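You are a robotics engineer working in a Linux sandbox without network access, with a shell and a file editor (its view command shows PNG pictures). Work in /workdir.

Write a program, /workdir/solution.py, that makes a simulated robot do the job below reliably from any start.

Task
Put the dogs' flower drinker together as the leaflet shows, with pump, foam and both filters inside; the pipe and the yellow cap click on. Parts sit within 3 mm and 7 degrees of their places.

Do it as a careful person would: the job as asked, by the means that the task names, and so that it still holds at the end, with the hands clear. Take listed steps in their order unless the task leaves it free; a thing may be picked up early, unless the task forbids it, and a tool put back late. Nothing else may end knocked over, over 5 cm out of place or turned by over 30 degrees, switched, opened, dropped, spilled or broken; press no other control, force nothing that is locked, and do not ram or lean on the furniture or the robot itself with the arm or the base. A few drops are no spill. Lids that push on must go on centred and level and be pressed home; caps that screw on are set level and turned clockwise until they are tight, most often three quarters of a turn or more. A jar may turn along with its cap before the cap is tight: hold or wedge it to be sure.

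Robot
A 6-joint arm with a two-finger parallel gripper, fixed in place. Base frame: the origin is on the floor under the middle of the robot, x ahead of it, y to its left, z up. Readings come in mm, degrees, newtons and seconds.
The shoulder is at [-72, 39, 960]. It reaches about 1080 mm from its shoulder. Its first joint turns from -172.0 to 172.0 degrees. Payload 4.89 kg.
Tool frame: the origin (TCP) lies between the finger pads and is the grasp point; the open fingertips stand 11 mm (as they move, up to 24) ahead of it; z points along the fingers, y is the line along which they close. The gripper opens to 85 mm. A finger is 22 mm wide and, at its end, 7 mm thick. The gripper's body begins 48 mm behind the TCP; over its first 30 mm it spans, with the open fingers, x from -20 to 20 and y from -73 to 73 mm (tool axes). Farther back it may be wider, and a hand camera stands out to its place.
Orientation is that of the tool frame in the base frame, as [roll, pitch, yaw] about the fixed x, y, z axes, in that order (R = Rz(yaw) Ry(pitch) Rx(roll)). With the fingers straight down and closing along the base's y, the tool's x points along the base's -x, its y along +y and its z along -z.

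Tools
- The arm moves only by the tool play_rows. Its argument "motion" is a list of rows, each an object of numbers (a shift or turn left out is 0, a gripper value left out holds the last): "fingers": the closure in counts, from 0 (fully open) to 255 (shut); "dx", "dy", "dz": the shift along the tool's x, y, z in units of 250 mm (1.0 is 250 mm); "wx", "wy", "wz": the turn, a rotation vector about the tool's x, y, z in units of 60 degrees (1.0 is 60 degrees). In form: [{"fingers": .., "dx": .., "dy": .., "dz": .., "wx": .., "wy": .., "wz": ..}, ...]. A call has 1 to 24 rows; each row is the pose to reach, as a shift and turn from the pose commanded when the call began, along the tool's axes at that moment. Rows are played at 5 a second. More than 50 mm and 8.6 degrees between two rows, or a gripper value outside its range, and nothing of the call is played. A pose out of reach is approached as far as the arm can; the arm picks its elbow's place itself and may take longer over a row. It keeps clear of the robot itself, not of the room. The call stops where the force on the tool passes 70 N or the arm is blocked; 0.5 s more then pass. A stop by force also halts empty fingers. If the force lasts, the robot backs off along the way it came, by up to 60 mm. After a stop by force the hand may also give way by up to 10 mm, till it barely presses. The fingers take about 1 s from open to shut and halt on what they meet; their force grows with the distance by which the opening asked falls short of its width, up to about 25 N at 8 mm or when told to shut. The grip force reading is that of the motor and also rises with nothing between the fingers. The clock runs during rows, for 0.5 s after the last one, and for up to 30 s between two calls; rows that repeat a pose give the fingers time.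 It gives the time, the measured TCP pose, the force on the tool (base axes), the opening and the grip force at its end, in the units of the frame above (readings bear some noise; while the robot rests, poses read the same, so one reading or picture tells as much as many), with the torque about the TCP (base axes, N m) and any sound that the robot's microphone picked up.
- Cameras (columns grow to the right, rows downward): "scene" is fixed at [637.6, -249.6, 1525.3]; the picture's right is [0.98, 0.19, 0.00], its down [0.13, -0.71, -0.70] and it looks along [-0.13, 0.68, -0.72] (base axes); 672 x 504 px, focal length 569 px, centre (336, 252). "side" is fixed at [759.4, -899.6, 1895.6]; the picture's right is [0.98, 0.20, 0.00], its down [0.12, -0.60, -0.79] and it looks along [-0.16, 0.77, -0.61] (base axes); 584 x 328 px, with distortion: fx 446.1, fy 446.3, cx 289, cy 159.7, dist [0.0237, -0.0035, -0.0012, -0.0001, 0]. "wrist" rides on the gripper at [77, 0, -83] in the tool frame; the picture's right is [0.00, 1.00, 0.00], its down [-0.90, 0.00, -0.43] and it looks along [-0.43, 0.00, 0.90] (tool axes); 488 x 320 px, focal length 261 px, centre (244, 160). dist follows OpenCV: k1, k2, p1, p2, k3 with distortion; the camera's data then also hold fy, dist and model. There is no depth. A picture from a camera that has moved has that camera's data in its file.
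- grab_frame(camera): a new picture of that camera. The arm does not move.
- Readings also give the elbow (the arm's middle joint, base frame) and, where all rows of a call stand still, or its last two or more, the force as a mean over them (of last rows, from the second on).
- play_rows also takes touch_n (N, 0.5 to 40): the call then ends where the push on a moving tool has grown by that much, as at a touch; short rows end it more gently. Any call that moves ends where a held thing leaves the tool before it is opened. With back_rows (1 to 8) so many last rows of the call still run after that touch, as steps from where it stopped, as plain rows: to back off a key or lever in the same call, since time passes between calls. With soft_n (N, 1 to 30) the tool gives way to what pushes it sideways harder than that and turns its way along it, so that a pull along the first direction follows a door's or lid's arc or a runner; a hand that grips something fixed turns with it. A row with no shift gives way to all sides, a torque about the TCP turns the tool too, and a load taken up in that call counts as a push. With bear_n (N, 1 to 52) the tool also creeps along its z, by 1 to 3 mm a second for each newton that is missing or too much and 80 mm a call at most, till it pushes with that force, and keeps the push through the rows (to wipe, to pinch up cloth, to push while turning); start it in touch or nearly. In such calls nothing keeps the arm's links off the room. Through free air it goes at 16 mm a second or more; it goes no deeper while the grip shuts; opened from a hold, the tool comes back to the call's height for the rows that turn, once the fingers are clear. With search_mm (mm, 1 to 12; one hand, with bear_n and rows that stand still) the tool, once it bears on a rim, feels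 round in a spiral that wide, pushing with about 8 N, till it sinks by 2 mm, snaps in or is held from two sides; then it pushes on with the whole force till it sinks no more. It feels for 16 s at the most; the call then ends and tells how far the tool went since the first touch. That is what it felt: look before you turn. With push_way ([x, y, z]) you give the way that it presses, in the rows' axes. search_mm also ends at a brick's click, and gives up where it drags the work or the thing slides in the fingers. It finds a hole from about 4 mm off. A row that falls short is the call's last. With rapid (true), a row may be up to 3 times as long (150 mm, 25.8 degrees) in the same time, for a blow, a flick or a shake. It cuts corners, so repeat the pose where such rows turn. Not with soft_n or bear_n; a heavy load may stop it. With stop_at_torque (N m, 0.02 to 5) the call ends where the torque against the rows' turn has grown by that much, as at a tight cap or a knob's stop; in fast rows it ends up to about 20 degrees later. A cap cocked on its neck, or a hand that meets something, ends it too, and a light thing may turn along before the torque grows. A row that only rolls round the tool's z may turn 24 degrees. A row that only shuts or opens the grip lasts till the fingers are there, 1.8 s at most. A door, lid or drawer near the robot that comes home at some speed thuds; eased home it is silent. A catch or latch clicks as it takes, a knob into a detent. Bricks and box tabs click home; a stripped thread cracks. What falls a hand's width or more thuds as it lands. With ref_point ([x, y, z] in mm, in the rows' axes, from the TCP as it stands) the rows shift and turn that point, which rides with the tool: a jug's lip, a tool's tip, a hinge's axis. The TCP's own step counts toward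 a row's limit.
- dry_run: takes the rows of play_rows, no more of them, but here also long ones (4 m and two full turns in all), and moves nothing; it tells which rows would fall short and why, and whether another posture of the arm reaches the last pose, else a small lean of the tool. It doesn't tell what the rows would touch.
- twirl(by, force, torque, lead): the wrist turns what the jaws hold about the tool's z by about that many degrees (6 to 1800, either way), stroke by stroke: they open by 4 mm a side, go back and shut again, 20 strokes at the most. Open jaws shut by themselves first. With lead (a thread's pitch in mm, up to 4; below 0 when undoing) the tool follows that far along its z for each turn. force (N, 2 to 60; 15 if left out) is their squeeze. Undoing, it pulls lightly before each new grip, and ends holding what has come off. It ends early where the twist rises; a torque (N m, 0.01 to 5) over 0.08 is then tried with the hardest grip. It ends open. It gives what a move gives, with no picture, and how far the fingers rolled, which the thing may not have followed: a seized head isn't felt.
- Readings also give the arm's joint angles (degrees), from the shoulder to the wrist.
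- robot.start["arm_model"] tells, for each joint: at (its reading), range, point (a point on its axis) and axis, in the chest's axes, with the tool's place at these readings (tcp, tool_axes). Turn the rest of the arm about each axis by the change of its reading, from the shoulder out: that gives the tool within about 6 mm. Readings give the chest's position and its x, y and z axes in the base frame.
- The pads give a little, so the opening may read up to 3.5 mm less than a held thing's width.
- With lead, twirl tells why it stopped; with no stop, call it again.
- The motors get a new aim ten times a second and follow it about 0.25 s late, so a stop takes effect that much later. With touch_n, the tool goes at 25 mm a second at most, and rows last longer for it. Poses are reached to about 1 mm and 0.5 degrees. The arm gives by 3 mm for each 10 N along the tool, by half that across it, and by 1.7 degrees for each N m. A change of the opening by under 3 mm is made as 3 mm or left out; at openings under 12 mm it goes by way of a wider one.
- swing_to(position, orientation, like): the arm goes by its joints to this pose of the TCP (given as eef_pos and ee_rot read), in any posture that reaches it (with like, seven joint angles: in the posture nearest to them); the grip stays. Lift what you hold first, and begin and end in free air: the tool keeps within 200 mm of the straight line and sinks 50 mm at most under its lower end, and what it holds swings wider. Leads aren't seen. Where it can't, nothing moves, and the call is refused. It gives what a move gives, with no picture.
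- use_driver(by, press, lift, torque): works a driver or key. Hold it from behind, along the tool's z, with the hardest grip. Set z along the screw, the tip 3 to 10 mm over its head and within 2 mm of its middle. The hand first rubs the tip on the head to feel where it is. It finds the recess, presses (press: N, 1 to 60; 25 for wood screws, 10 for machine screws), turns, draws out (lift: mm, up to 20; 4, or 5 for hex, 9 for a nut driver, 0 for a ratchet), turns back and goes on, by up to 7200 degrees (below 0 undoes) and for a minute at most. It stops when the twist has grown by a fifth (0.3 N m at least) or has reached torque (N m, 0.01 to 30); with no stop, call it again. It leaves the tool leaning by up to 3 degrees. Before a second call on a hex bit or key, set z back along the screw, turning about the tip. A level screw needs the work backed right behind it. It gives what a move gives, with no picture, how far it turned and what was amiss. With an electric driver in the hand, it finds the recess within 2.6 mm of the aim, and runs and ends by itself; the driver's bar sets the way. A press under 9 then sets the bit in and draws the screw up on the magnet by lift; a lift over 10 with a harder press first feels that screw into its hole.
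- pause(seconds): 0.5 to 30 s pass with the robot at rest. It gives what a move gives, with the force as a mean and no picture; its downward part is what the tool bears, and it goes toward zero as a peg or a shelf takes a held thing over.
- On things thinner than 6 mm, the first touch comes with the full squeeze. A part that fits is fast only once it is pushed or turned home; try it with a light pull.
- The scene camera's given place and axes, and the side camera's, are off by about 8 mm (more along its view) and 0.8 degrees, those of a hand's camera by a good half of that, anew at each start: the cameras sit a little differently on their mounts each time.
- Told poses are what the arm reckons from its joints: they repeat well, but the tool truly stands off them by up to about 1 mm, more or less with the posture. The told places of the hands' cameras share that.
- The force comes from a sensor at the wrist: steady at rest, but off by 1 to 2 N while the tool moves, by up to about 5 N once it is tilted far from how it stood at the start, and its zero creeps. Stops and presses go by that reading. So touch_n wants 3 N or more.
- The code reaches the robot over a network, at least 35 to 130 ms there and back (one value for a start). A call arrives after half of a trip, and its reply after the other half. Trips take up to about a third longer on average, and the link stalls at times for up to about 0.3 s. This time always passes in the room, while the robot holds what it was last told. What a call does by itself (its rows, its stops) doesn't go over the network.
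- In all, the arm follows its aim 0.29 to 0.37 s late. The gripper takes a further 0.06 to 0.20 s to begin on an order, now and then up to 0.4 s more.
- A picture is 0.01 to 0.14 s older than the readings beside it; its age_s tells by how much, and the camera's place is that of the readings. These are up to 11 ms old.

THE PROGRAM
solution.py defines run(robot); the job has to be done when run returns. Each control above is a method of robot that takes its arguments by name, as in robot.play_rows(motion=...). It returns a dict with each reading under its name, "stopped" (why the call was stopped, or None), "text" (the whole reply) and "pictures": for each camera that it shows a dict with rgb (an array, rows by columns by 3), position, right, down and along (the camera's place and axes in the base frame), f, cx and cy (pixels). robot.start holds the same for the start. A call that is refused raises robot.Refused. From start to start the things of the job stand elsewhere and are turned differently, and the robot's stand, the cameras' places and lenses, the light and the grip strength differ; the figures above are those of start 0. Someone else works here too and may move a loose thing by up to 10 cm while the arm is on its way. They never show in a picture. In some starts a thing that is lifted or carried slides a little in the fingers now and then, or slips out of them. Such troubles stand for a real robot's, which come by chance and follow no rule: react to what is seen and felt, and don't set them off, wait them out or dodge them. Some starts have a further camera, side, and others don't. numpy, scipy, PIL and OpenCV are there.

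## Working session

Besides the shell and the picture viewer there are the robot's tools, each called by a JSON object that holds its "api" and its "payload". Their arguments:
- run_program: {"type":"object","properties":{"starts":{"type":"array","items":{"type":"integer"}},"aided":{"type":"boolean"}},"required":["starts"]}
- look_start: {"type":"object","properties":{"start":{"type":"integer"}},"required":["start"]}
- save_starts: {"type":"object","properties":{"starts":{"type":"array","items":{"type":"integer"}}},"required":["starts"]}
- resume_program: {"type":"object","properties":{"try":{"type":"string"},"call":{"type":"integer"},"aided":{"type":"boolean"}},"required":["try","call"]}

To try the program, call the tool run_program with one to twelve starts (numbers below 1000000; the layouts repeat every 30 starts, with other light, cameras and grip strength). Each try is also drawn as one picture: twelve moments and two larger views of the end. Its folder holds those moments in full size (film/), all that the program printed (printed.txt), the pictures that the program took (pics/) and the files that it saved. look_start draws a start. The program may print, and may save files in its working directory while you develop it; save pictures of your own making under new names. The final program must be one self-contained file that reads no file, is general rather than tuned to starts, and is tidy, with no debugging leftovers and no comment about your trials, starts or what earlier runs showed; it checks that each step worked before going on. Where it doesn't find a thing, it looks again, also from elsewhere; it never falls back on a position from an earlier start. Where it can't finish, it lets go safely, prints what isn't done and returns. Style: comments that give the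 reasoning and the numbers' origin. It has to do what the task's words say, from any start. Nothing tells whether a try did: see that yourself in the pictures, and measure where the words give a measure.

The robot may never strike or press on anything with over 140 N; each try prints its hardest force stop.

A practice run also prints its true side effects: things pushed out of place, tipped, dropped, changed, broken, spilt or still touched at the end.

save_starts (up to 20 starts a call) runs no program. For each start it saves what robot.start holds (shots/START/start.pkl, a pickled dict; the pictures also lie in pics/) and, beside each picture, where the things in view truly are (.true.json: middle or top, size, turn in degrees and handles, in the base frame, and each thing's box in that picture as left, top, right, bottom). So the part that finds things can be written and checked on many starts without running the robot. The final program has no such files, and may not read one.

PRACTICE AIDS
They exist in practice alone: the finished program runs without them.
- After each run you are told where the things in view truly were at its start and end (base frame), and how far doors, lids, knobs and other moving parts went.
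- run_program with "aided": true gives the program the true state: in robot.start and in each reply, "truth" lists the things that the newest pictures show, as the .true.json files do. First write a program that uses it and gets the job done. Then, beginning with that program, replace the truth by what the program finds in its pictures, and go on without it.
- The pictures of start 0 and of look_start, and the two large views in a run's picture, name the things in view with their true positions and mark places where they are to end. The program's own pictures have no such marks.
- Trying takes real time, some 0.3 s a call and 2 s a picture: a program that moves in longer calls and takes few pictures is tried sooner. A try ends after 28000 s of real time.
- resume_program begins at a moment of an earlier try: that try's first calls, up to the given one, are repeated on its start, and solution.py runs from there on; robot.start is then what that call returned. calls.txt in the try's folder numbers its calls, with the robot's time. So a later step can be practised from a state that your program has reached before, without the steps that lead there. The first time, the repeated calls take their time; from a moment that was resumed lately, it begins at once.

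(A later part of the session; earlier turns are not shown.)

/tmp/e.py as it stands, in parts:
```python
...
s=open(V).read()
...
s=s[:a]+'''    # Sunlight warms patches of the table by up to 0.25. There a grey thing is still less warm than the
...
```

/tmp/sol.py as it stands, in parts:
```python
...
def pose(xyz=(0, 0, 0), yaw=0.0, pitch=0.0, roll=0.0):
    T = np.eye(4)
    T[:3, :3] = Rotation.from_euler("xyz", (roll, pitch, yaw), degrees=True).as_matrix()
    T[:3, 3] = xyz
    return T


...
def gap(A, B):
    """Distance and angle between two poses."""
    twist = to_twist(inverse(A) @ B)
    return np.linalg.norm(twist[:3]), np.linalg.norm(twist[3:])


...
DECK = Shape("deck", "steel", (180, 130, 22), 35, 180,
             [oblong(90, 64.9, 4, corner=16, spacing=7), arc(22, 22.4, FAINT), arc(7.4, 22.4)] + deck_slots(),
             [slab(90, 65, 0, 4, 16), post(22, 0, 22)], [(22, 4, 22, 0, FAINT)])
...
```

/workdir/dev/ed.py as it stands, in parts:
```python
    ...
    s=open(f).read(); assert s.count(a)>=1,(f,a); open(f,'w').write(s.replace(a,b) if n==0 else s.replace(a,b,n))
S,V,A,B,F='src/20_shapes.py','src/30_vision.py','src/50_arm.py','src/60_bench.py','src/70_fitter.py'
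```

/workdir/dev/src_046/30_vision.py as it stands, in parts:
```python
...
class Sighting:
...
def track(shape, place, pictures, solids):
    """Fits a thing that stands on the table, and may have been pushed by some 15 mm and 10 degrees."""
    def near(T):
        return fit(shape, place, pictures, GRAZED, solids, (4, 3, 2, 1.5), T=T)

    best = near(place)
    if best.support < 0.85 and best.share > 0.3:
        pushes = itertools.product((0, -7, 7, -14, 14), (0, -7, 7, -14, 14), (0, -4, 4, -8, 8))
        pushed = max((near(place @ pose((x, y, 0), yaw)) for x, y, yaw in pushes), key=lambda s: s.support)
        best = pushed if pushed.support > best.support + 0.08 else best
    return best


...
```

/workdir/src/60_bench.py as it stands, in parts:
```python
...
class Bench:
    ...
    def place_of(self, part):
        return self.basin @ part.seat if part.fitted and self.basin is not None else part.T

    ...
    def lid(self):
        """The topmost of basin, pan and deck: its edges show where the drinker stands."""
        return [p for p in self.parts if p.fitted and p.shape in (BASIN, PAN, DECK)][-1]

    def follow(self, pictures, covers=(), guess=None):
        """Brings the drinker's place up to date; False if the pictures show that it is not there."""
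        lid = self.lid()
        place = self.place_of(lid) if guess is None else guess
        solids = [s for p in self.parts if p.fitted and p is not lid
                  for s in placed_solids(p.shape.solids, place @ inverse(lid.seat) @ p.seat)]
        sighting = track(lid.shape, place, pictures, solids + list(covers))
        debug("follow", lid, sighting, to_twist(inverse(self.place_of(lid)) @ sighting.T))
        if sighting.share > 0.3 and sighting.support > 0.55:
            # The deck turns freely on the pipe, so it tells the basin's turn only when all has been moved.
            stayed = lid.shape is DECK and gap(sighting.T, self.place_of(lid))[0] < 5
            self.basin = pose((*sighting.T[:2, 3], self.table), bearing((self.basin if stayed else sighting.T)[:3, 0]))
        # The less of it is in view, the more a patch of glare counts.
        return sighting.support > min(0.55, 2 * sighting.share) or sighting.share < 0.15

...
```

```bash
cd /workdir && cat src/70_fitter.py
```

```text
# ------------------------------------------------------------------------------------------------
# Taking and fitting parts
# ------------------------------------------------------------------------------------------------

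class Grasp:
    """A way to hold a part: the tool's pose in the part's frame, with the fingertips' middle at `tips`."""

    def __init__(self, tips, heading, lean, width, cost=0.0, frame=np.eye(4), play=5.0):
        self.width, self.cost = width, cost
        self.gape = width + 2 * play        # the opening when the fingers come down or let go
        self.T = frame @ hand(tips, heading, lean) @ pose((0, 0, -tip_ahead(width)))


def pipe_grasps():
    """Given for the pipe as it lies, with x along it; `roll` goes round it, for one that leans or stands."""
    grasps = []
    for roll in range(0, 360, 20):
        frame, cost = pose(yaw=roll) @ pose(pitch=-90), abs(wrap(roll)) / 2
        # A hand that leans by 45 degrees over the lying pipe leans the other way when the pipe stands.
        # The pads' lowest corners, 11 mm off their middle, come 5.5 mm under the pipe's axis.
        grasps += [Grasp((along, 0, 11 * np.sin(np.radians(lean)) - 5.5), 0, -lean, 14,
                         cost + abs(lean - 45) / 3 + abs(along - 48) / 3, frame)
                   for lean in (45, 37, 53) for along in (48, 40, 56)]
        # These only serve to move it: by the tube, or by the collar where a wall is close.
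        holds = ((36, 5, 14, 10), (56, 4.5, 14, 15), (6, 7, 20.8, 15), (66, 4.5, 14, 25),
                 (6, 1.5, 20.8, 30), (-1, 1.5, 20.8, 35), (13, 1.5, 20.8, 35))
        grasps += [Grasp((along, 0, -depth), heading, lean, width, cost + more + abs(lean - 3), frame, 3.5)
                   for heading in (0, 180) for lean in (3, -15, 20, -35, 40) for along, depth, width, more in holds
                   if cost < 25]
        # Where it lies along a high wall, the collar can still be pinched end to end, over the tube.
        grasps += [Grasp((6, aside, 6.5), heading, lean, 12, 80 + abs(aside) + abs(lean), frame, 3.5)
                   for heading in (90, 270) for lean in (0, 10, -10) for aside in (0, 4, -4) if roll == 0]
    return grasps


def top_grasps(shape):
    """From above and as deep as can be, since a part may slide by some 5 mm. The hand leans, grips
    higher or grips off the middle only where it is short of reach or room."""
    around, block_sides = range(0, 360, 15), (0, -9, 9)
    # Headings with their width and cost; heights of the fingertips over the part's underside; offsets.
    ways, lows, offsets = {
        PUMP: ([((0, 180), 36, 0), ((90, 270), 48, 30)], (12.5, 20), block_sides),
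        FOAM: ([((0, 180), 36, 0), ((90, 270), 40, 30)], (12.5, 18), block_sides),
        FILTER: ([((0, 180), 50, 0), ((90, 270), 40, 20)], (4, 6, 8.5), block_sides),
        PAN: ([(around, 32, 0)], (22,), (0,)),
        DECK: ([(around, 44, 0)], (7,), (0,)),
        RING: ([(np.arange(22.5, 360, 45), 57, 0)], (2.5,), (0,)),
        CAP: ([(around, 23.2, 0)], (3,), (0,))}[shape]
    return [Grasp(aside * towards(heading) + (0, 0, low + 11 * abs(np.sin(np.radians(lean)))), heading, lean, width,
                  cost + 4 * (low - lows[0]) + 3 * abs(aside) + abs(lean) + 6 * (5 - play), play=play)
            for headings, width, cost in ways for heading in headings for low in lows for aside in offsets
            for lean in (0, 10, -10, 20, -20) for play in (5, 2.5)]


def turning_grasps(shape):
    """From all round a closing axis, for a part that has fallen over: at a slant, they turn it by a quarter."""
    # Heading and width. The frame stands for the part; rolled, it gives a grip on its top and underside.
    upright = pose(shape.middle)
    rolled = pose(shape.middle - (10 * (shape is PUMP), 0, 0), roll=90)     # beside the pump's outlet
    axes = {PUMP: [(0, 36, upright), (90, 48, upright), (0, 30, rolled)],
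            FOAM: [(0, 36, upright), (90, 40, upright), (0, 30, rolled)],
            FILTER: [(0, 50, upright), (90, 40, upright), (0, 14, rolled)],
            RING: [(22.5, 57, upright)], CAP: [(0, 23.2, upright)]}
    return [Grasp(apply(hand((0, 0, 0), heading + back, lean), (0, 0, deep)), heading + back, lean, width,
                  40 + abs(wrap(lean, 90)) / 9 + 2 * (9 - deep) + 6 * (5 - play), frame, play)
            for heading, width, frame in axes.get(shape, ()) for back in (0, 180) for deep in (9, 4, 1, -3, -8)
            for lean in (-135, -125, -90, -55, -45, -35, 0, 35, 45, 55, 90, 125, 135, 180) for play in (5, 2.5)
            if lean or frame is rolled]


class Hold:
    """A part in the fingers."""

    def __init__(self, part, grasp, T):
        self.part, self.grasp = part, grasp
        self.T = T              # its pose in the tool frame
        self.origin = part.T    # where it was taken from

    @property
    def points(self):
        return apply(self.T, self.part.shape.points[::2])


# How a part may shift between the pads, in the tool's axes; a round one may also roll.
SLID = np.array([6, 1, 6, 1, 8, 1])
ROLLED = np.array([6, 1, 6, 1, 8, 5])
SLID_ACROSS = np.array([6, 1, 1, 1, 8, 1])      # the pipe's shaded flanks would make it seem farther off
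UNMOVED = np.array([1, 1, 0.5, 0.3, 0.3, 0.3])
# From how high over its seat a part may be let go. A filter ends flush, so the fingers cannot follow it down.
FALL = {FILTER: 12, RING: 4, CAP: 4}
# The pump's outlet is 10 mm high and its chamfer catches the pipe from 1.3 mm off. The camera tells the
# pipe's place to 5 mm along its view and to 2.5 mm across: this is a honeycomb of hops over that oval.
OUTLET = 10.0
HOPS = sorted(((1.5 * (i + j % 2 / 2), 1.3 * j, 0) for i in range(-4, 4) for j in range(-2, 3)),
              key=lambda hop: np.hypot(hop[0], 2 * hop[1]))[:23]


class Fitter:
    def __init__(self, arm, bench):
        self.arm, self.bench, self.hold = arm, bench, None
        self.grasps = {shape: pipe_grasps() if shape is PIPE else top_grasps(shape) + turning_grasps(shape)
                       for shape in (part.shape for part in bench.parts[1:])}

    # ---- Planning ----

    def room(self, T, grasp, solids):
        """The room round the hand at a pose and on its way down. The body, sampled coarsely, wants 8 mm more."""
        fingers = np.vstack([finger_points(grasp.width), finger_points(grasp.gape)])
        filled = solids + placed_solids([slab(90, 65, 0, RIM, 16)], self.bench.basin)   # only fingers go into the basin
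        return min(min(clearance(apply(at, fingers), solids, 5), clearance(apply(at, BODY), filled, 13) - 8)
                   for at in (T, backed_off(T, 15), backed_off(T, 45)))

    def awkward(self, T):
        """The camera is best on the robot's side of the hand; opposite, the last joint's range ends."""
        return (wrap(bearing(-T[:3, 0]) - self.arm.kinematics.azimuth(T[:3, 3])) / 60) ** 2

    def stop_for(self, T, grasp, solids, fall=0, lift=100):
        """How far over a pose, up to `fall`, the hand has to stop; None if it cannot work there and lift off."""
        if T[2, 2] > -0.45 or self.room(raised(T, fall), grasp, solids) < 0.2:
            return None
        if not all(self.arm.reaches(raised(T, rise), solids) for rise in (fall, lift)):
            return None
        return next(rise for rise in range(fall + 1) if self.room(raised(T, rise), grasp, solids) >= 0.2)

    def options(self, part, lying):
        """The grasps that work on a part that lies so, the best first."""
        solids, things = self.bench.obstacles(part), self.bench.things(part)
        ends, tight = [lying] + [self.bench.basin @ part.seat] * (len(part.shape.likes) == 1), []
        for grasp in sorted(self.grasps[part.shape], key=lambda g: g.cost + sum(self.awkward(T @ g.T) for T in ends)):
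            if self.stop_for(lying @ grasp.T, grasp, solids) is not None:
                if self.room(lying @ grasp.T, grasp, things) > 2:
                    yield grasp
                else:
                    tight.append(grasp)
        yield from tight

    def seat_for(self, part, grasp):
        """The handiest of the like poses in which a part may sit that suits a grasp, in the basin's frame."""
        basin, solids, fall = self.bench.basin, self.bench.obstacles(part), FALL.get(part.shape, 0)
        seats = [part.seat @ pose(yaw=yaw) for yaw in range(0, 360, part.shape.symmetry or 15)]
        seats.sort(key=lambda seat: self.awkward(basin @ seat @ grasp.T))
        return next((s for s in seats if self.stop_for(basin @ s @ grasp.T, grasp, solids, fall) is not None), None)

    def direct(self, part, lying):
        """The best grasp that works both where the part lies and at its seat, or None."""
        return next((g for g in self.options(part, lying) if self.seat_for(part, g) is not None), None)

    def free_places(self, part, rest, grasp, near):
        """Poses in the trays where a part held so can be laid down clear of everything, the nearest first."""
        bench, shape = self.bench, part.shape
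        others, solids = bench.things(part) + bench.rims, bench.obstacles(part)
        box = skin(*np.c_[shape.middle - shape.size / 2, shape.middle + shape.size / 2].ravel(), 10)
        spots = [apply(tray, (x, y, TRAY_FLOOR)) for tray in bench.trays
                 for x in range(-90, 91, 30) for y in range(-105, 106, 30)]
        for spot in sorted(spots, key=lambda spot: np.linalg.norm(spot - near)):
            for turn in (140, -140, 110, -110, 70, -70, 30, -30):
                T = pose(spot, self.arm.kinematics.azimuth(spot) + turn) @ rest
                footprint = apply(T, box) * (1, 1, 0) + (0, 0, spot[2] + 3)
                if (clearance(footprint, others) > min(22, 1000 / shape.reach)
                        and self.stop_for(T @ grasp.T, grasp, solids, 4) is not None):
                    yield T

    def detour(self, part, lying, must_turn=False):
        """A grasp for a part that lies so and a free place for it, where it lies handier; or None."""
        shape = part.shape
        now = rest_number(shape, lying)
        for number, rest in enumerate(shape.rests[:now + (not must_turn)]):
            suited = (g for g in self.options(part, lying) if (rest @ g.T)[2, 2] < -0.45)
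            for grasp in itertools.islice(suited, 6):
                for T in itertools.islice(self.free_places(part, rest, grasp, lying[:3, 3]), 30):
                    # Unless it is turned over now, there has to be a way on from the new place.
                    if 0 < number < now or self.direct(part, T) or self.detour(part, T, must_turn=True):
                        return grasp, T
        return None

    # ---- Handling ----

    def take(self, part, grasp, pictures):
        """Grips a part that the pictures show."""
        arm, bench, shape = self.arm, self.bench, part.shape
        hover = 45 + shape.size[2] * (shape is not PIPE)
        while clearance(apply(backed_off(part.T @ grasp.T, hover), finger_points(OPEN)), bench.obstacles()) < 20:
            hover += 10
        arm.travel(backed_off(part.T @ grasp.T, hover), bench.obstacles(), opening=OPEN)
        bench.settle(part, pictures, bench.snap())
        goal = part.T @ grasp.T
        arm.move([backed_off(goal, hover - 8)] * 4, grasp.gape)
        touched = arm.lower(goal, 5)
        if touched and 1.5 < arm.T[2, 3] - goal[2, 3] < 6:      # a finger's back may rest on a tray's rim
            arm.grip(grasp.width + 3)
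            touched = arm.lower(goal, 5, 2.5)
        if touched:
            if arm.T[2, 3] > goal[2, 3] + 1.5:
                grasp.cost += 12
                raise Failed(f"the fingers met something at the {shape.name}")
            arm.rise(0.6)
        arm.grip(grasp.width - 10)      # the full squeeze comes 8 mm under a thing's width
        debug("grip", part, None, arm.opening, hand_angles(goal), arm.T[:3, 3] - goal[:3, 3], grasp.cost)
        # On the springy foam the fingers may chatter, which would shake it out.
        steady = shape is not FOAM or arm.steady()
        if not (steady and arm.holds and -(10 if shape in (FOAM, PIPE) else 4) < arm.opening - grasp.width < 2.5):
            grasp.cost += 3 * steady
            arm.grip(grasp.gape)
            raise Failed(f"the fingers got no good hold of the {shape.name}")
        self.hold = Hold(part, grasp, inverse(arm.T) @ part.T)
        part.T, part.clicked = None, False

    def carry(self, goal):
        """Lifts the held part, straight up at first, and takes it to a pose."""
        arm, hold = self.arm, self.hold
        if clearance(apply(arm.T, hold.points), self.bench.obstacles()) < 10:
            arm.rise(25)
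        arm.travel(goal @ inverse(hold.T), self.bench.obstacles(), hold.points)
        self.assure_hold()

    def assure_hold(self):
        if not self.arm.holds:
            raise Failed(f"the {self.hold.part.shape.name} has slipped out")

    def inspect(self, picture):
        """Brings the held part's pose in the fingers up to date."""
        hold, tool = self.hold, self.arm.T
        shape, pads = hold.part.shape, tool @ pose((0, 0, 15))
        spread = {PAN: ROLLED, DECK: ROLLED, RING: ROLLED, PIPE: SLID_ACROSS}.get(shape, SLID)
        if shape is FOAM:
            shape = foam(self.arm.opening)
        # The part is close to the camera, so a small slide takes its edges far: start from many.
        turns = [(0, 0, yaw) for yaw in (-12, -6, 6, 12)] if spread is ROLLED else [(0, -7, 0), (0, 7, 0)]
        slides = [from_twist(np.r_[x, 0, z, turn])
                  for x in (0, -3, 3) for z in (0, 3, 6) for turn in [(0, 0, 0)] + turns]
        before = inverse(pads) @ tool @ hold.T
        found = [fit(shape, pads @ before, [picture], spread, (), (4, 3, 2, 1.5), pads, T=pads @ slide @ before)
                 for slide in slides]
        firm = fit(shape, pads @ before, [picture], UNMOVED, (), (4, 3, 2, 1.5), pads)

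        def credit(sighting):
            """One picture tells depth poorly, so a slide has to earn its belief; upward it is unlikely."""
            slide = to_twist(inverse(pads) @ sighting.T @ inverse(before))
            doubt = np.hypot(slide[0], slide[2]) / 30 + max(0, -slide[2]) / 30 + np.linalg.norm(slide[3:]) / 60
            return sighting.support + sighting.colour / 3 - doubt + 0.04 * (sighting is firm)

        best = max([firm, *found], key=credit)
        debug("held slid", hold.part, best, to_twist(inverse(pads) @ best.T @ inverse(before)), "firm %.2f" % firm.support)
        if best.support < 0.45 or best.colour < 0.5:
            raise Failed(f"the {shape.name} does not lie in the fingers as it should")
        hold.T = inverse(tool) @ best.T

    def release(self, height):
        self.arm.grip(self.hold.grasp.gape)
        self.hold.part.trace, self.hold = self.arm.T[:3, 3], None
        self.arm.rise(height)

    def lay_down(self, place):
        arm, hold = self.arm, self.hold
        self.carry(raised(place, 25))
        arm.lower(raised(place @ inverse(hold.T), -4), 3)
        hold.part.T = place
        self.release(45)

    def feel_home(self, goal):
        """Lowers the held part to its goal. The fits have some 0.4 mm of play, so it may have to feel its way.

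        Feeling drags the light basin along, so it is tried only twice at any one height."""
        arm, below, stuck_at, widths = self.arm, raised(goal, -7), np.inf, []
        while True:
            touched = arm.lower(below, 6)
            debug("down", self.hold.part, None, to_twist(inverse(goal) @ arm.T), arm.lift, arm.heard, bool(touched))
            self.assure_hold()
            if arm.T[2, 3] < goal[2, 3] + 3:
                return bool(touched) or "snap" in arm.heard
            if arm.T[2, 3] < stuck_at - 2:
                stuck_at, widths = arm.T[2, 3], [2, 3.5]
            if not widths:
                return False
            arm.press(9, 1, search_mm=widths.pop(0))
            below = raised(arm.aim, below[2, 3] - arm.aim[2, 3])

    def hop_home(self, goal):
        """Lowers the pipe onto the pump's outlet. Dragged, it would tip in the fingers, so it hops until it sinks."""
        arm, axes = self.arm, pose(yaw=bearing(goal[:3, 2]))
        missed_at = goal[2, 3] + OUTLET
        for number, hop in enumerate(HOPS):
            over = shifted(goal, apply(axes, hop))
            if number:
                arm.move([raised(T, missed_at + 3 - T[2, 3]) for T in (arm.aim, over, over)])
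            touched = arm.lower(raised(over, -7), 6, 2.5 if number else 5)
            debug("down", self.hold.part, None, to_twist(inverse(goal) @ arm.T), arm.lift, arm.heard, bool(touched))
            self.assure_hold()
            if arm.T[2, 3] < missed_at - 5:
                return bool(touched) or "snap" in arm.heard
            missed_at = arm.T[2, 3]
        return False

    def put(self, seat):
        """Carries the held part to its seat, sets it in and lets go."""
        arm, bench, hold = self.arm, self.bench, self.hold
        part, shape = hold.part, hold.part.shape
        hover = bench.summit() + 20 - (bench.basin @ seat)[2, 3]
        for _ in range(2):
            self.carry(raised(bench.basin @ seat, hover))
            picture = bench.snap()
            self.inspect(picture)
            if not bench.follow([picture], placed_solids(shape.solids, arm.T @ hold.T)):
                break
            goal = bench.basin @ seat @ inverse(hold.T)
            fall = self.stop_for(goal, hold.grasp, bench.obstacles(), FALL.get(shape, 0) + 2, hover)
            if fall is None:
                raise Failed(f"the {shape.name} cannot be set in as it lies in the fingers")
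            arm.move(arm.line(arm.aim, raised(goal, hover - 8)))
            arm.heard = ""
            if (self.hop_home if shape is PIPE else self.feel_home)(raised(goal, fall)):
                if part.clicks and "snap" not in arm.heard:
                    arm.lower(raised(arm.aim, -9), 20)
                    debug("push", part, None, to_twist(inverse(goal) @ arm.T), arm.lift, arm.heard)
                part.clicked = part.clicks and "snap" in arm.heard
                return self.release(hover)
        self.recover()
        bench.refind_drinker()      # it may have been moved
        raise Failed(f"the {shape.name} did not go home")

    def click(self, part):
        """Presses a part on from above with the shut fingers, where it slid in their grip before it clicked."""
        arm, solids = self.arm, self.bench.obstacles()
        top = apply(part.T, (0, 0, part.shape.size[2]))
        heading = arm.kinematics.azimuth(top)
        goal = hand(top + (0, 0, tip_ahead(0)), heading)
        arm.travel(raised(goal, 25), solids, opening=0)
        arm.heard = ""
        arm.lower(raised(goal, -6), 5)
        for force in (22, 33):      # push fits take up to 30 N
            if "snap" not in arm.heard and arm.T[2, 3] > goal[2, 3] - 5:
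                arm.press(force, 2)
                debug("click", part, None, to_twist(inverse(goal) @ arm.T), arm.lift, arm.heard)
        part.clicked = "snap" in arm.heard
        arm.rise(30)

    def straighten(self, part, pictures):
        """Turns a part that sits on the pipe into line, where it is."""
        grasp = next(self.options(part, part.T), None)
        if grasp is None:
            raise Failed(f"the {part.shape.name} cannot be reached")
        self.take(part, grasp, pictures)
        arm, hold = self.arm, self.hold
        turn = bearing((inverse(hold.origin) @ aligned(part.shape, self.bench.basin, hold.origin))[:3, 0])
        arm.play(arm.line(arm.aim, hold.origin @ pose(yaw=turn) @ inverse(hold.T)))
        self.release(45)

    def nudge(self, deck):
        """Turns the deck into line where the daisy covers its hub: shut fingers push its overhanging side flush."""
        arm, basin, solids = self.arm, self.bench.basin, self.bench.obstacles(deck)
        turned = inverse(basin) @ aligned(deck.shape, deck.T, basin)
        overhang = apply(turned, deck.shape.points)[:, 1].max() - 65
        # Each long side overhangs toward one of its ends. The fingertips reach 4 mm under the deck, and
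        # their middle ends half their width and half a millimetre off the pan's side.
        tips = (60 * np.sign(bearing(turned[:3, 0])), 65 + 11.5, deck.seat[2, 3] - 4)
        pokes = [(Grasp(tips, heading, 0, 0, frame=side, play=0), (overhang + 8) * side[:3, 1])
                 for side in (basin, basin @ pose(yaw=180)) for heading in (90, 270)]
        for poke, back in sorted(pokes, key=lambda pair: self.awkward(pair[0].T)):
            start = shifted(poke.T, back)
            if all(self.stop_for(T, poke, solids) is not None for T in (start, poke.T)):
                debug("nudge", deck, None, to_twist(turned), overhang, hand_angles(poke.T))
                arm.travel(raised(start, 25), self.bench.obstacles(), opening=0)
                if not arm.lower(start, 5):
                    arm.lower(poke.T, 5, 2.5)
                    debug("nudged", deck, None, to_twist(inverse(poke.T) @ arm.T))
                    arm.move(arm.line(arm.aim, start))
                return arm.rise(45)
        raise Failed("the deck's side cannot be reached")

    def drag(self, part):
        """Draws a part that no grasp fits out into the open, with the shut fingers on its top."""
        arm, solids, points = self.arm, self.bench.obstacles(part), apply(part.T, part.shape.points)
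        top = np.r_[apply(part.T, part.shape.middle)[:2], points[:, 2].max()]
        pokes = [Grasp(top, heading, lean, 0, abs(lean), play=0)
                 for heading in range(0, 360, 15) for lean in (0, 10, -10, 20, -20)]
        pokes.sort(key=lambda poke: poke.cost + self.awkward(poke.T))
        ways = [length * self.bench.basin[:3, :3] @ towards(a) for length in (25, 15) for a in range(0, 360, 30)]
        # The outline is lifted for these tests, so that the floor does not count as a wall.
        ways = (way for way in sorted(ways, key=lambda way: -clearance(points + way + (0, 0, 25), solids))
                if clearance(points + way + (0, 0, 3), solids) > 0 and any(self.options(part, shifted(part.T, way))))
        for way, poke in ((way, poke) for way in ways for poke in pokes):
            if all(self.stop_for(T, poke, solids) is not None for T in (poke.T, shifted(poke.T, way))):
                debug("drag", part, None, way, hand_angles(poke.T))
                arm.travel(backed_off(poke.T, 25), self.bench.obstacles(), opening=0)
                arm.lower(backed_off(poke.T, -12), 3, 2.5)
                pressed = raised(arm.aim, -1.5)     # the arm's give makes that some 4 N
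                arm.play([pressed] + arm.line(pressed, shifted(pressed, way), 4), touch_n=15)
                part.T = shifted(part.T, way)
                return arm.rise(30)
        raise Failed(f"no grasp works where the {part.shape.name} lies")

    def shift(self, part, pictures):
        """Lays a part handier. Where loose neighbours hem it in, the nearest that can be taken makes way."""
        plan = self.detour(part, part.T)
        if plan is None:
            distance = {other: clearance(apply(part.T, part.shape.points), self.bench.solids([other]), 60)
                        for other in self.bench.others(part)}
            near = itertools.takewhile(lambda p: distance[p] < 60 and not p.fitted, sorted(distance, key=distance.get))
            neighbour = next((other for other in near if self.detour(other, other.T)), None)
            if neighbour is None:
                return self.drag(part)
            part, pictures = neighbour, self.bench.locate(neighbour)
            plan = self.detour(part, part.T)
        if plan:
            self.take(part, plan[0], pictures)
            self.lay_down(plan[1])

    def recover(self):
        """Leaves the hand empty and clear, whatever went wrong."""
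        arm, bench, hold = self.arm, self.bench, self.hold
        if hold and arm.holds:
            hold.grasp.cost += 6        # so that other grasps get their turn
            shape, place = hold.part.shape, hold.origin
            if np.linalg.norm((place - bench.basin)[:2, 3]) < 110:      # not back into the drinker
                rest = shape.rests[rest_number(shape, place)]
                place = next(self.free_places(hold.part, rest, hold.grasp, place[:3, 3]), place)
            return self.lay_down(place)
        if hold:        # the arm stops as soon as a part falls
            self.release(0)
        if clearance(apply(arm.T, finger_points(round(arm.opening))), bench.obstacles()) < 25:
            arm.rise(40)

    def attempt(self, part):
        """Brings a part one step nearer to being fitted."""
        bench, shape = self.bench, part.shape
        pictures = bench.locate(part)
        off, turned = bench.misfit(part)
        if turned and not off and shape in TURNING:
            self.straighten(part, pictures)
        elif off or turned:
            grasp = self.direct(part, part.T)
            if grasp is None:
                return self.shift(part, pictures)
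            seat = self.seat_for(part, grasp)
            self.take(part, grasp, pictures)
            self.put(seat)
        seated = bench.check(part, bench.seat_views(part))
        if seated and part.clicks and not part.clicked:
            self.click(part)
            seated = part.clicked and bench.check(part, bench.seat_views(part))
        if not seated:
            raise Failed(f"the {shape.name} does not sit right")
        part.fitted = True

    def install(self, part):
        troubled = False
        for _ in range(12):
            try:
                if troubled:
                    self.recover()
                troubled = False
                self.attempt(part)
            except Missing:
                raise
            except Failed as failure:
                print(f"Trying again: {failure}.")
                troubled = True
            if part.fitted:
                return
        raise Failed(f"the {part.shape.name} could not be fitted")

    def review(self):
        """Deck and daisy turn freely on the pipe, so the work on top of them may have turned them."""
        bench = self.bench
        for part in (p for p in bench.parts if p.shape in TURNING):
            for _ in range(5):
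                pictures = bench.seat_views(part)
                part.fitted = bench.check(part, pictures)
                if part.fitted:
                    break
                off, turned = bench.misfit(part)
                if off or not turned:       # under the cap it can only turn, so the pictures are taken again
                    continue
                try:
                    if part.shape is DECK:
                        self.nudge(part)
                    else:
                        self.straighten(part, pictures)
                except Failed as failure:
                    print(f"Trying again: {failure}.")
                    self.recover()
            else:
                raise Failed(f"the {part.shape.name} does not sit right any more")

    def let_go(self):
        """Sets down what is held and draws the hand back, as far as that can be done."""
        for _ in range(2):
            with contextlib.suppress(Failed):
                self.recover()


def run(robot):
    # In the leaflet's order, each with its seat: along the basin's length, and over the table.
    parts = [Part(BASIN), Part(FOAM, FOAM_X, FLOOR), Part(PUMP, PUMP_X, FLOOR), Part(PIPE, 0, 38), Part(PAN, 0, 54),
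             Part(FILTER, -FILTER_X, POCKET_FLOOR), Part(FILTER, FILTER_X, POCKET_FLOOR), Part(DECK, 0, 74),
             Part(RING, 0, 96), Part(CAP, 0, 110)]
    arm = Arm(robot)
    bench = Bench(robot, arm, parts)
    fitter = Fitter(arm, bench)
    try:
        bench.take_bearings()
        bench.survey()
        for part in parts[1:]:
            fitter.install(part)
        fitter.review()
        print("The drinker is put together.")
    except Failed as failure:
        fitter.let_go()
        print(f"Giving up: {failure}. Not fitted: {', '.join(p.shape.name for p in parts if not p.fitted)}.")
```

```bash
cd /workdir && cat dev/final.py dev/build.sh dev/tail.py dev/ev_track.py
```

```text
import glob,ast,re
src='\n\n\n'.join(open(f).read().strip('\n') for f in sorted(glob.glob('/workdir/src/*.py')))+'\n'
src=''.join(l for l in src.splitlines(True) if not l.lstrip().startswith('debug('))
assert 'debug' not in src
ast.parse(src)
assert max(map(len,src.splitlines()))<=120
open('/workdir/solution.py','w').write(src); print(len(src.splitlines()),'lines')
cd /workdir; cat src/*.py dev/tail.py > solution.py; python3 -c "import ast;ast.parse(open('solution.py').read())"


# ---- development only ----
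import pickle, time, traceback, os
np.set_printoptions(suppress=True, precision=1, linewidth=200)
_NAMES = {'drinker pump': PUMP, 'filter foam': FOAM, 'filter pan': PAN, 'charcoal filter': FILTER, 'drinking deck': DECK, 'daisy ring': RING, 'riser pipe': PIPE, 'spout cap': CAP, 'drinker parts tray': TRAY, 'drinker basin': BASIN}
_R = None
_OUT = []
_print = print
def print(*a, **k):
    _OUT.append('[%d] !! ' % _R.n + ' '.join(map(str, a))); _print('[%d]' % _R.n, *a, **k)
def debug(what, part, s, *more):
    out = '[%d] %s %s' % (_R.n, what, part.shape.name if part else '')
    if s is not None and s.T is not None:
        out += ' m%.2f s%.2f c%.2f v%.2f' % (s.merit, s.support, s.colour, s.share)
        if part is not None:
            c = apply(s.T, part.shape.middle); out += ' at %s' % c
            ts = [t for t in _R.truth or [] if _NAMES.get(t['name']) is part.shape]
            if ts:
                t = min(ts, key=lambda t: np.linalg.norm(c - t['centre'])); out += ' err %s tilt %d/%.0f' % (c - t['centre'], t['tilt'], tilt(s.T))
    _OUT.append(' '.join(map(str, (out, *more))))
def _pack(r):
    r = dict(r)
    if r.get('pictures'):
        r['pictures'] = {k: dict(v, rgb=cv2.imencode('.png', np.asarray(v['rgb']))[1]) for k, v in r['pictures'].items()}
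    return r
_P_DROP = 0
_ONLY = None
def _inject(s, name, k):
    import sys
    if not _P_DROP or name != 'play_rows' or type(s.r).__name__ == 'Fake': return False
    f, names, part = sys._getframe(), [], None
    while f:
        names.append(f.f_code.co_name)
        if f.f_code.co_name == 'put': part = f.f_locals.get('part')
        f = f.f_back
    rows = k['motion']
    if 'fingers' in rows[0]: s.fingers = rows[0]['fingers']
    if 'rng' not in s.__dict__: s.rng = np.random.default_rng(int(abs(np.asarray(s.start['pictures']['scene']['rgb'], float).sum())) + _SEED); s.drops = {}
    if part is None or 'recover' in names or 'release' in names or 'press' in names or 'refind_drinker' in names or s.drops.get(id(part), 0) >= 1: return False
    if _ONLY and part.shape.name not in _ONLY: return False
    hit = np.flatnonzero(s.rng.random(len(rows)) < _P_DROP * (0.4 if 'touch_n' in k else 1))
    if not len(hit): return False
    i = int(hit[0]); s.drops[id(part)] = s.drops.get(id(part), 0) + 1
    rows = rows[:i + 3]
    rows += [dict(rows[-1]) for _ in range(min(2, 24 - len(rows)))]
    rows[i]['fingers'] = max(0, s.fingers - 70); k['motion'] = rows
    _OUT.append('[%d] ======== INJECT %s row %d of %s' % (s.n, part.shape.name, i, 'lower' if 'touch_n' in k else 'travel' if 'travel' in names else 'other'))
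    return True
_SEED = 0
_RESUME = None
_STOP = None
class _Hybrid:
    def __init__(s, robot, d, n):
        s.r, s.Refused, s.L, s.i, s.n = robot, robot.Refused, pickle.load(open('/workdir/runs/%s/log.pkl' % d, 'rb')), 0, n
        s.start = s.unpack(s.L[0][2])
    def unpack(s, r):
        r = dict(r)
        if r.get('pictures'): r['pictures'] = {k: dict(v, rgb=cv2.imdecode(v['rgb'], 1)) for k, v in r['pictures'].items()}
        return r
    def __getattr__(s, name):
        def call(**k):
            s.i += 1
            if s.i > s.n: return getattr(s.r, name)(**k)
            assert s.L[s.i][0] == name, s.i
            return s.unpack(s.L[s.i][2])
        return call
class _Logger:
    def __init__(s, robot):
        s.r, s.start, s.Refused, s.n = robot, robot.start, robot.Refused, 0
        s.log, s.truth = [('start', {}, _pack(robot.start))], robot.start.get('truth')
    def __getattr__(s, name):
        def call(**k):
            s.n += 1
            if type(s.r).__name__ != 'Fake' and (s.n > 520 or time.process_time() > 750): raise RuntimeError('dev budget used up')
            inject = _inject(s, name, k)
            try: r = getattr(s.r, name)(**k)
            except s.Refused as e:
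                s.log.append((name, k, {'refused': str(e)})); raise
            if inject: r = dict(r, stopped='INJECTED: the held thing left the tool')
            s.log.append((name, k, _pack(r)))
            if r.get('stopped') and 'as much as was asked' not in r['stopped'] and 'it sank' not in r['stopped'] or r.get('heard') and r['heard'] != 'snap': _OUT.append('[%d] >> %s | %s' % (s.n, (r.get('stopped') or '')[:60], r.get('heard')))
            if r.get('truth') and name == 'grab_frame': s.truth = r['truth']
            return r
        return call
_ASKEW = True
_install, _review, _check = Fitter.install, Fitter.review, Bench.check
def _install2(self, part):
    if _ASKEW and part.shape is DECK:
        d = (5, -6, 8, -10, 12, -8, -5, 7)[int(self.bench.basin[0, 3] + self.bench.basin[1, 3]) % 8]
        part.seat = pose((0, 0, 74), d); _OUT.append('======== ASKEW %d' % d)
        Bench.check = lambda s, p, pics: True
    _install(self, part)
    if part.shape is DECK: part.seat = pose((0, 0, 74)); Bench.check = _check
def _review2(self):
    _OUT.append('======== REVIEW'); _review(self)
Fitter.install, Fitter.review = _install2, _review2
_run = run
def run(robot):
    global _R
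    if _RESUME: robot = _Hybrid(robot, *_RESUME)
    _R = _Logger(robot); t = time.process_time()
    try: _run(_R)
    except Exception: print(traceback.format_exc()[-700:])
    print('cpu %.0f calls %d' % (time.process_time() - t, _R.n))
    open('debug.txt', 'w').write('\n'.join(_OUT) + '\n')
    pickle.dump(_R.log, open('log.pkl', 'wb'))
import sys,pickle,glob; sys.path[:0]=['dev']
from rp import *
from multiprocessing import Pool
g={'__name__':'sol'}; exec(compile(source(),'/tmp/s.py','exec'),g); globals().update({k:v for k,v in g.items() if not k.startswith('__') and k!='print'})
SH={'basin':BASIN,'pan':PAN,'deck':DECK}
def pic(d):
    c=Camera(); c.correction=d['corr']; c.gain=d['gain']; T=d['told']
    return Picture(dict(rgb=d['rgb'],f=d['f'],cx=d['centre'][0]+.5,cy=d['centre'][1]+.5,position=T[:3,3],right=T[:3,0],down=T[:3,1],along=T[:3,2]),c,d['fingers'])
def variant(spread,rough=True):
    def track(shape, place, pictures, solids):
        def near(T, spread): return fit(shape, place, pictures, spread, solids, (4, 3, 2, 1.5), T=T)
        best = near(place, spread)
        if best.support < 0.85 and best.share > 0.3:
            pushes = itertools.product((0, -7, 7, -14, 14), (0, -7, 7, -14, 14), (0, -4, 4, -8, 8))
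            pushed = max((near(place @ pose((x, y, 0), yaw), spread) for x, y, yaw in pushes), key=lambda s: s.support)
            best = pushed if pushed.support > best.support + 0.08 else best
        return best if best.support > 0.7 or not rough else max(best, near(best.T, ROUGH), key=lambda s: s.support)
    return track
V={'old':variant(LEVEL),'z1':variant(np.array([20,20,1,.01,.01,10]),False),'z.3':variant(np.array([20,20,.3,.01,.01,10]),False),'z1t':variant(np.array([20,20,1,.15,.15,10]),False)}
def one(f):
    out=[]
    for c in pickle.load(open(f,'rb')):
        if c['truth'] is None: continue
        P=[pic(d) for d in c['pics']]; sh=SH[c['shape']]; r={}
        for k,v in V.items():
            s=v(sh,c['place'],P,c['solids']); r[k]=(*(apply(s.T,sh.middle)-c['truth']['centre']),s.support,s.share)
        out.append((c['run'],c['n'],c['shape'],len(P),' '.join(c['ctx']),r))
    return out
if __name__=='__main__':
    with Pool(2) as p: R=sum(p.map(one,sorted(glob.glob('/tmp/track_*.pkl')),1),[])
    pickle.dump(R,open('/tmp/ev_track.res','wb'))
```

```bash
cd /workdir && cp -r src dev/src_049 && python3 - <<'E'
import re
p='src/30_vision.py'; s=open(p).read()
old='''        pushed = max((near(place @ pose((x, y, 0), yaw)) for x, y, yaw in pushes), key=lambda s: s.support)
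        best = pushed'''
new='''        tries = sorted((near(place @ pose((x, y, 0), yaw)) for x, y, yaw in pushes), key=lambda s: -s.support)
        # One fit may end half way there, so the best few are fitted on.
        pushed = best_supported(near(near(s.T).T) for s in tries[:8])
        best = pushed'''
new=new.replace("best_supported(near(near(s.T).T) for s in tries[:8])","max((near(near(s.T).T) for s in tries[:8]), key=lambda s: s.support)")
assert old in s; open(p,'w').write(s.replace(old,new))
p='src/60_bench.py'; s=open(p).read()
old='''            # The deck turns freely on the pipe, so it tells the basin's turn only when all has been moved.
            stayed = lid.shape is DECK and gap(sighting.T, self.place_of(lid))[0] < 5
'''
new='''            # The deck turns freely on the pipe, so it tells the basin's turn only when all has been moved
            # farther than the hand's feeling can drag it.
            stayed = lid.shape is DECK and gap(sighting.T, self.place_of(lid))[0] < 15
'''
assert old in s; open(p,'w').write(s.replace(old,new))
E
sh dev/build.sh; grep -n "def track" -A14 src/30_vision.py
```

```text
219:def track(shape, place, pictures, solids):
220-    """Fits a thing that stands on the table, and may have been pushed by some 15 mm and 10 degrees."""
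221-    def near(T):
222-        return fit(shape, place, pictures, GRAZED, solids, (4, 3, 2, 1.5), T=T)
223-
224-    best = near(place)
225-    if best.support < 0.85 and best.share > 0.3:
226-        pushes = itertools.product((0, -7, 7, -14, 14), (0, -7, 7, -14, 14), (0, -4, 4, -8, 8))
227-        tries = sorted((near(place @ pose((x, y, 0), yaw)) for x, y, yaw in pushes), key=lambda s: -s.support)
228-        # One fit may end half way there, so the best few are fitted on.
229-        pushed = max((near(near(s.T).T) for s in tries[:8]), key=lambda s: s.support)
230-        best = pushed if pushed.support > best.support + 0.08 else best
231-    return best
232-
233-
```

{"api": "run_program", "payload": {"starts": [4049,4044,4031,4036,4022,4027], "aided": true}}

```text
start 4049: the program ran to its end; ended at 659 s after 282 calls; force stops 0; side effects: none; picture: runs/050_start4049/film.png
truly, at the start (base frame, mm): drinker basin middle [537.0, 261.0, 771.0], turned 151.0 degrees; drinker pump middle [254.0, 470.0, 764.0], turned 101.0 degrees; filter foam middle [303.0, 373.0, 759.0], turned 144.0 degrees; filter pan middle [386.0, 534.0, 760.0], turned 158.0 degrees; charcoal filter middle [653.0, 123.0, 751.0], turned 37.0 degrees; charcoal filter middle [690.0, 74.0, 751.0], turned -50.0 degrees; drinking deck middle [818.0, 127.0, 755.0], turned -49.0 degrees; daisy ring middle [736.0, -53.0, 751.0], turned 14.0 degrees; riser pipe middle [392.0, 378.0, 753.0], turned -23.0 degrees; spout cap middle [743.0, 51.0, 752.0], turned 140.0 degrees; drinker parts tray middle [368.0, 476.0, 748.0], turned -41.0 degrees; drinker leaflet middle [786.0, 520.0, 873.0], turned -44.0 degrees
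truly, at the end (base frame, mm): drinker basin middle [537.0, 261.0, 771.0], turned 151.0 degrees; drinker pump middle [544.0, 257.0, 768.0], turned 151.0 degrees; filter foam middle [588.0, 234.0, 763.0], turned -29.0 degrees; filter pan middle [536.0, 261.0, 810.0], turned 151.0 degrees; charcoal filter middle [492.0, 286.0, 806.0], turned 151.0 degrees; charcoal filter middle [580.0, 238.0, 806.0], turned -29.0 degrees; drinking deck middle [537.0, 260.0, 825.0], turned -30.0 degrees; daisy ring middle [537.0, 260.0, 843.0], turned 62.0 degrees; riser pipe middle [537.0, 261.0, 818.0], turned -127.0 degrees; spout cap middle [536.0, 261.0, 859.0], turned 166.0 degrees; drinker parts tray middle [368.0, 476.0, 748.0], turned -41.0 degrees; drinker parts tray middle [762.0, 78.0, 746.0], turned -49.0 degrees; drinker leaflet middle [786.0, 520.0, 873.0], turned -44.0 degrees
[21] Trying again: the foam has moved.
[57] Trying again: a move was stopped in row 10: the held thing left the tool; the commanded pose is now the measured one.
[93] Trying again: a move was stopped in row 10: the held thing left the tool; the commanded pose is now the measured one.
[282] The drinker is put together.
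[282] cpu 124 calls 282

start 4044: the program ran to its end; ended at 572 s after 284 calls; force stops 0; side effects: none; picture: runs/050_start4044/film.png
truly, at the start (base frame, mm): drinker basin middle [734.0, 502.0, 771.0], turned -108.0 degrees; drinker pump middle [345.0, 625.0, 764.0], turned 13.0 degrees; filter foam middle [460.0, 562.0, 759.0], turned -43.0 degrees; filter pan middle [515.0, 693.0, 760.0], turned -41.0 degrees; charcoal filter middle [777.0, 261.0, 751.0], turned 37.0 degrees; charcoal filter middle [878.0, 253.0, 751.0], turned 40.0 degrees; drinking deck middle [982.0, 291.0, 755.0], turned -50.0 degrees; daisy ring middle [816.0, 191.0, 751.0], turned -173.0 degrees; riser pipe middle [504.0, 493.0, 753.0], turned -121.0 degrees; spout cap middle [863.0, 122.0, 752.0], turned 64.0 degrees
truly, at the end (base frame, mm): drinker basin middle [734.0, 502.0, 771.0], turned -108.0 degrees; drinker pump middle [736.0, 510.0, 768.0], turned -108.0 degrees; filter foam middle [752.0, 556.0, 763.0], turned -108.0 degrees; filter pan middle [733.0, 503.0, 810.0], turned -108.0 degrees; charcoal filter middle [718.0, 455.0, 806.0], turned 72.0 degrees; charcoal filter middle [749.0, 550.0, 806.0], turned 72.0 degrees; drinking deck middle [733.0, 504.0, 825.0], turned -108.0 degrees; daisy ring middle [732.0, 504.0, 843.0], turned -152.0 degrees; riser pipe middle [733.0, 503.0, 818.0], turned -115.0 degrees; spout cap middle [732.0, 503.0, 859.0], turned 93.0 degrees; drinker leaflet middle [924.0, 657.0, 873.0], turned -45.0 degrees; drinker parts tray middle [476.0, 648.0, 748.0], turned -41.0 degrees; drinker parts tray middle [925.0, 243.0, 746.0], turned -50.0 degrees
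[49] Trying again: a move was stopped in row 12: the held thing left the tool; the commanded pose is now the measured one.
[62] Trying again: the fingers met something at the pump.
[69] Trying again: the fingers met something at the pump.
[76] Trying again: the fingers met something at the pump.
[284] The drinker is put together.
[284] cpu 125 calls 284

start 4031: the program ran to its end; ended at 412 s after 218 calls; force stops 0; side effects: none; picture: runs/050_start4031/film.png
truly, at the start (base frame, mm): drinker basin middle [648.0, 383.0, 771.0], turned -121.0 degrees; drinker pump middle [351.0, 532.0, 764.0], turned -177.0 degrees; filter foam middle [409.0, 485.0, 759.0], turned 167.0 degrees; filter pan middle [466.0, 597.0, 760.0], turned -36.0 degrees; charcoal filter middle [730.0, 212.0, 751.0], turned 83.0 degrees; charcoal filter middle [745.0, 121.0, 751.0], turned -52.0 degrees; drinking deck middle [896.0, 211.0, 755.0], turned -52.0 degrees; daisy ring middle [849.0, 78.0, 751.0], turned -52.0 degrees; riser pipe middle [510.0, 457.0, 753.0], turned 63.0 degrees; spout cap middle [801.0, 142.0, 752.0], turned 76.0 degrees
truly, at the end (base frame, mm): drinker basin middle [648.0, 383.0, 771.0], turned -121.0 degrees; drinker pump middle [651.0, 391.0, 768.0], turned -121.0 degrees; filter foam middle [677.0, 432.0, 763.0], turned -121.0 degrees; filter pan middle [647.0, 384.0, 810.0], turned -121.0 degrees; charcoal filter middle [621.0, 341.0, 806.0], turned 59.0 degrees; charcoal filter middle [672.0, 427.0, 806.0], turned 60.0 degrees; drinking deck middle [647.0, 385.0, 825.0], turned -119.0 degrees; daisy ring middle [647.0, 385.0, 843.0], turned -31.0 degrees; riser pipe middle [647.0, 384.0, 818.0], turned -173.0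 degrees; spout cap middle [647.0, 384.0, 859.0], turned 102.0 degrees; drinker leaflet middle [787.0, 663.0, 873.0], turned -40.0 degrees; drinker parts tray middle [431.0, 549.0, 748.0], turned -36.0 degrees; drinker parts tray middle [837.0, 165.0, 746.0], turned -52.0 degrees
[218] The drinker is put together.
[218] cpu 74 calls 218

start 4036: the program ran to its end; ended at 432 s after 226 calls; force stops 0; side effects: none; picture: runs/050_start4036/film.png
truly, at the start (base frame, mm): drinker basin middle [605.0, 431.0, 771.0], turned 18.0 degrees; drinker pump middle [279.0, 603.0, 764.0], turned 2.0 degrees; filter foam middle [376.0, 587.0, 759.0], turned 79.0 degrees; filter pan middle [420.0, 722.0, 760.0], turned -32.0 degrees; charcoal filter middle [716.0, 294.0, 751.0], turned -55.0 degrees; charcoal filter middle [730.0, 215.0, 751.0], turned -54.0 degrees; drinking deck middle [885.0, 299.0, 755.0], turned -54.0 degrees; daisy ring middle [832.0, 168.0, 751.0], turned -54.0 degrees; riser pipe middle [430.0, 516.0, 753.0], turned 49.0 degrees; spout cap middle [809.0, 249.0, 752.0], turned 31.0 degrees; drinker parts tray middle [825.0, 255.0, 746.0], turned -54.0 degrees
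truly, at the end (base frame, mm): drinker basin middle [605.0, 431.0, 771.0], turned 18.0 degrees; drinker pump middle [598.0, 428.0, 768.0], turned 18.0 degrees; filter foam middle [550.0, 413.0, 763.0], turned 18.0 degrees; filter pan middle [606.0, 430.0, 810.0], turned 18.0 degrees; charcoal filter middle [558.0, 415.0, 806.0], turned -161.0 degrees; charcoal filter middle [653.0, 446.0, 806.0], turned -163.0 degrees; drinking deck middle [607.0, 430.0, 825.0], turned 15.0 degrees; daisy ring middle [606.0, 429.0, 843.0], turned -30.0 degrees; riser pipe middle [606.0, 430.0, 818.0], turned -168.0 degrees; spout cap middle [606.0, 429.0, 859.0], turned 44.0 degrees; drinker leaflet middle [859.0, 641.0, 873.0], turned -45.0 degrees; drinker parts tray middle [825.0, 255.0, 746.0], turned -54.0 degrees; drinker parts tray middle [388.0, 671.0, 748.0], turned -32.0 degrees
[102] Trying again: the fingers met something at the filter.
[226] The drinker is put together.
[226] cpu 67 calls 226

start 4022: the program ran to its end; ended at 402 s after 217 calls; force stops 0; side effects: none; picture: runs/050_start4022/film.png
truly, at the start (base frame, mm): drinker basin middle [629.0, 411.0, 771.0], turned -60.0 degrees; drinker pump middle [319.0, 566.0, 764.0], turned 135.0 degrees; filter foam middle [379.0, 507.0, 759.0], turned 33.0 degrees; filter pan middle [471.0, 662.0, 760.0], turned -42.0 degrees; charcoal filter middle [724.0, 253.0, 751.0], turned -24.0 degrees; charcoal filter middle [757.0, 178.0, 751.0], turned 50.0 degrees; drinking deck middle [893.0, 262.0, 755.0], turned -48.0 degrees; daisy ring middle [854.0, 126.0, 751.0], turned -48.0 degrees; riser pipe middle [442.0, 469.0, 753.0], turned -151.0 degrees; spout cap middle [677.0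, 205.0, 752.0], turned -166.0 degrees; drinker parts tray middle [430.0, 618.0, 748.0], turned -42.0 degrees
truly, at the end (base frame, mm): drinker basin middle [629.0, 411.0, 771.0], turned -60.0 degrees; drinker pump middle [626.0, 419.0, 768.0], turned -60.0 degrees; filter foam middle [601.0, 461.0, 763.0], turned 120.0 degrees; filter pan middle [630.0, 412.0, 810.0], turned -60.0 degrees; charcoal filter middle [655.0, 369.0, 806.0], turned 120.0 degrees; charcoal filter middle [605.0, 456.0, 806.0], turned 120.0 degrees; drinking deck middle [630.0, 413.0, 825.0], turned -61.0 degrees; daisy ring middle [629.0, 413.0, 843.0], turned -15.0 degrees; riser pipe middle [630.0, 412.0, 818.0], turned -177.0 degrees; spout cap middle [629.0, 413.0, 859.0], turned -157.0 degrees; drinker leaflet middle [811.0, 714.0, 873.0], turned -34.0 degrees; drinker parts tray middle [837.0, 212.0, 746.0], turned -48.0 degrees; drinker parts tray middle [430.0, 618.0, 748.0], turned -42.0 degrees
[217] The drinker is put together.
[217] cpu 72 calls 217

start 4027: the program ran to its end; ended at 476 s after 243 calls; force stops 0; side effects: none; picture: runs/050_start4027/film.png
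truly, at the start (base frame, mm): drinker basin middle [572.0, 410.0, 771.0], turned 17.0 degrees; drinker pump middle [245.0, 572.0, 764.0], turned -128.0 degrees; filter foam middle [313.0, 432.0, 759.0], turned -27.0 degrees; filter pan middle [385.0, 626.0, 760.0], turned -45.0 degrees; charcoal filter middle [649.0, 227.0, 751.0], turned 41.0 degrees; charcoal filter middle [642.0, 147.0, 751.0], turned -45.0 degrees; drinking deck middle [782.0, 254.0, 755.0], turned -45.0 degrees; daisy ring middle [750.0, 116.0, 751.0], turned -45.0 degrees; riser pipe middle [392.0, 492.0, 753.0], turned -10.0 degrees; spout cap middle [667.0, 91.0, 752.0], turned -136.0 degrees; drinker parts tray middle [729.0, 201.0, 746.0], turned -45.0 degrees
truly, at the end (base frame, mm): drinker basin middle [572.0, 410.0, 771.0], turned 17.0 degrees; drinker pump middle [564.0, 406.0, 768.0], turned 17.0 degrees; filter foam middle [517.0, 392.0, 763.0], turned 17.0 degrees; filter pan middle [572.0, 409.0, 810.0], turned 17.0 degrees; charcoal filter middle [524.0, 394.0, 806.0], turned 17.0 degrees; charcoal filter middle [620.0, 424.0, 806.0], turned 17.0 degrees; drinking deck middle [571.0, 408.0, 825.0], turned 20.0 degrees; daisy ring middle [571.0, 408.0, 843.0], turned -29.0 degrees; riser pipe middle [572.0, 408.0, 818.0], turned -121.0 degrees; spout cap middle [572.0, 408.0, 859.0], turned -110.0 degrees; drinker leaflet middle [703.0, 658.0, 873.0], turned -52.0 degrees; drinker parts tray middle [729.0, 201.0, 746.0], turned -45.0 degrees; drinker parts tray middle [343.0, 583.0, 748.0], turned -45.0 degrees
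[243] The drinker is put together.
[243] cpu 63 calls 243
```

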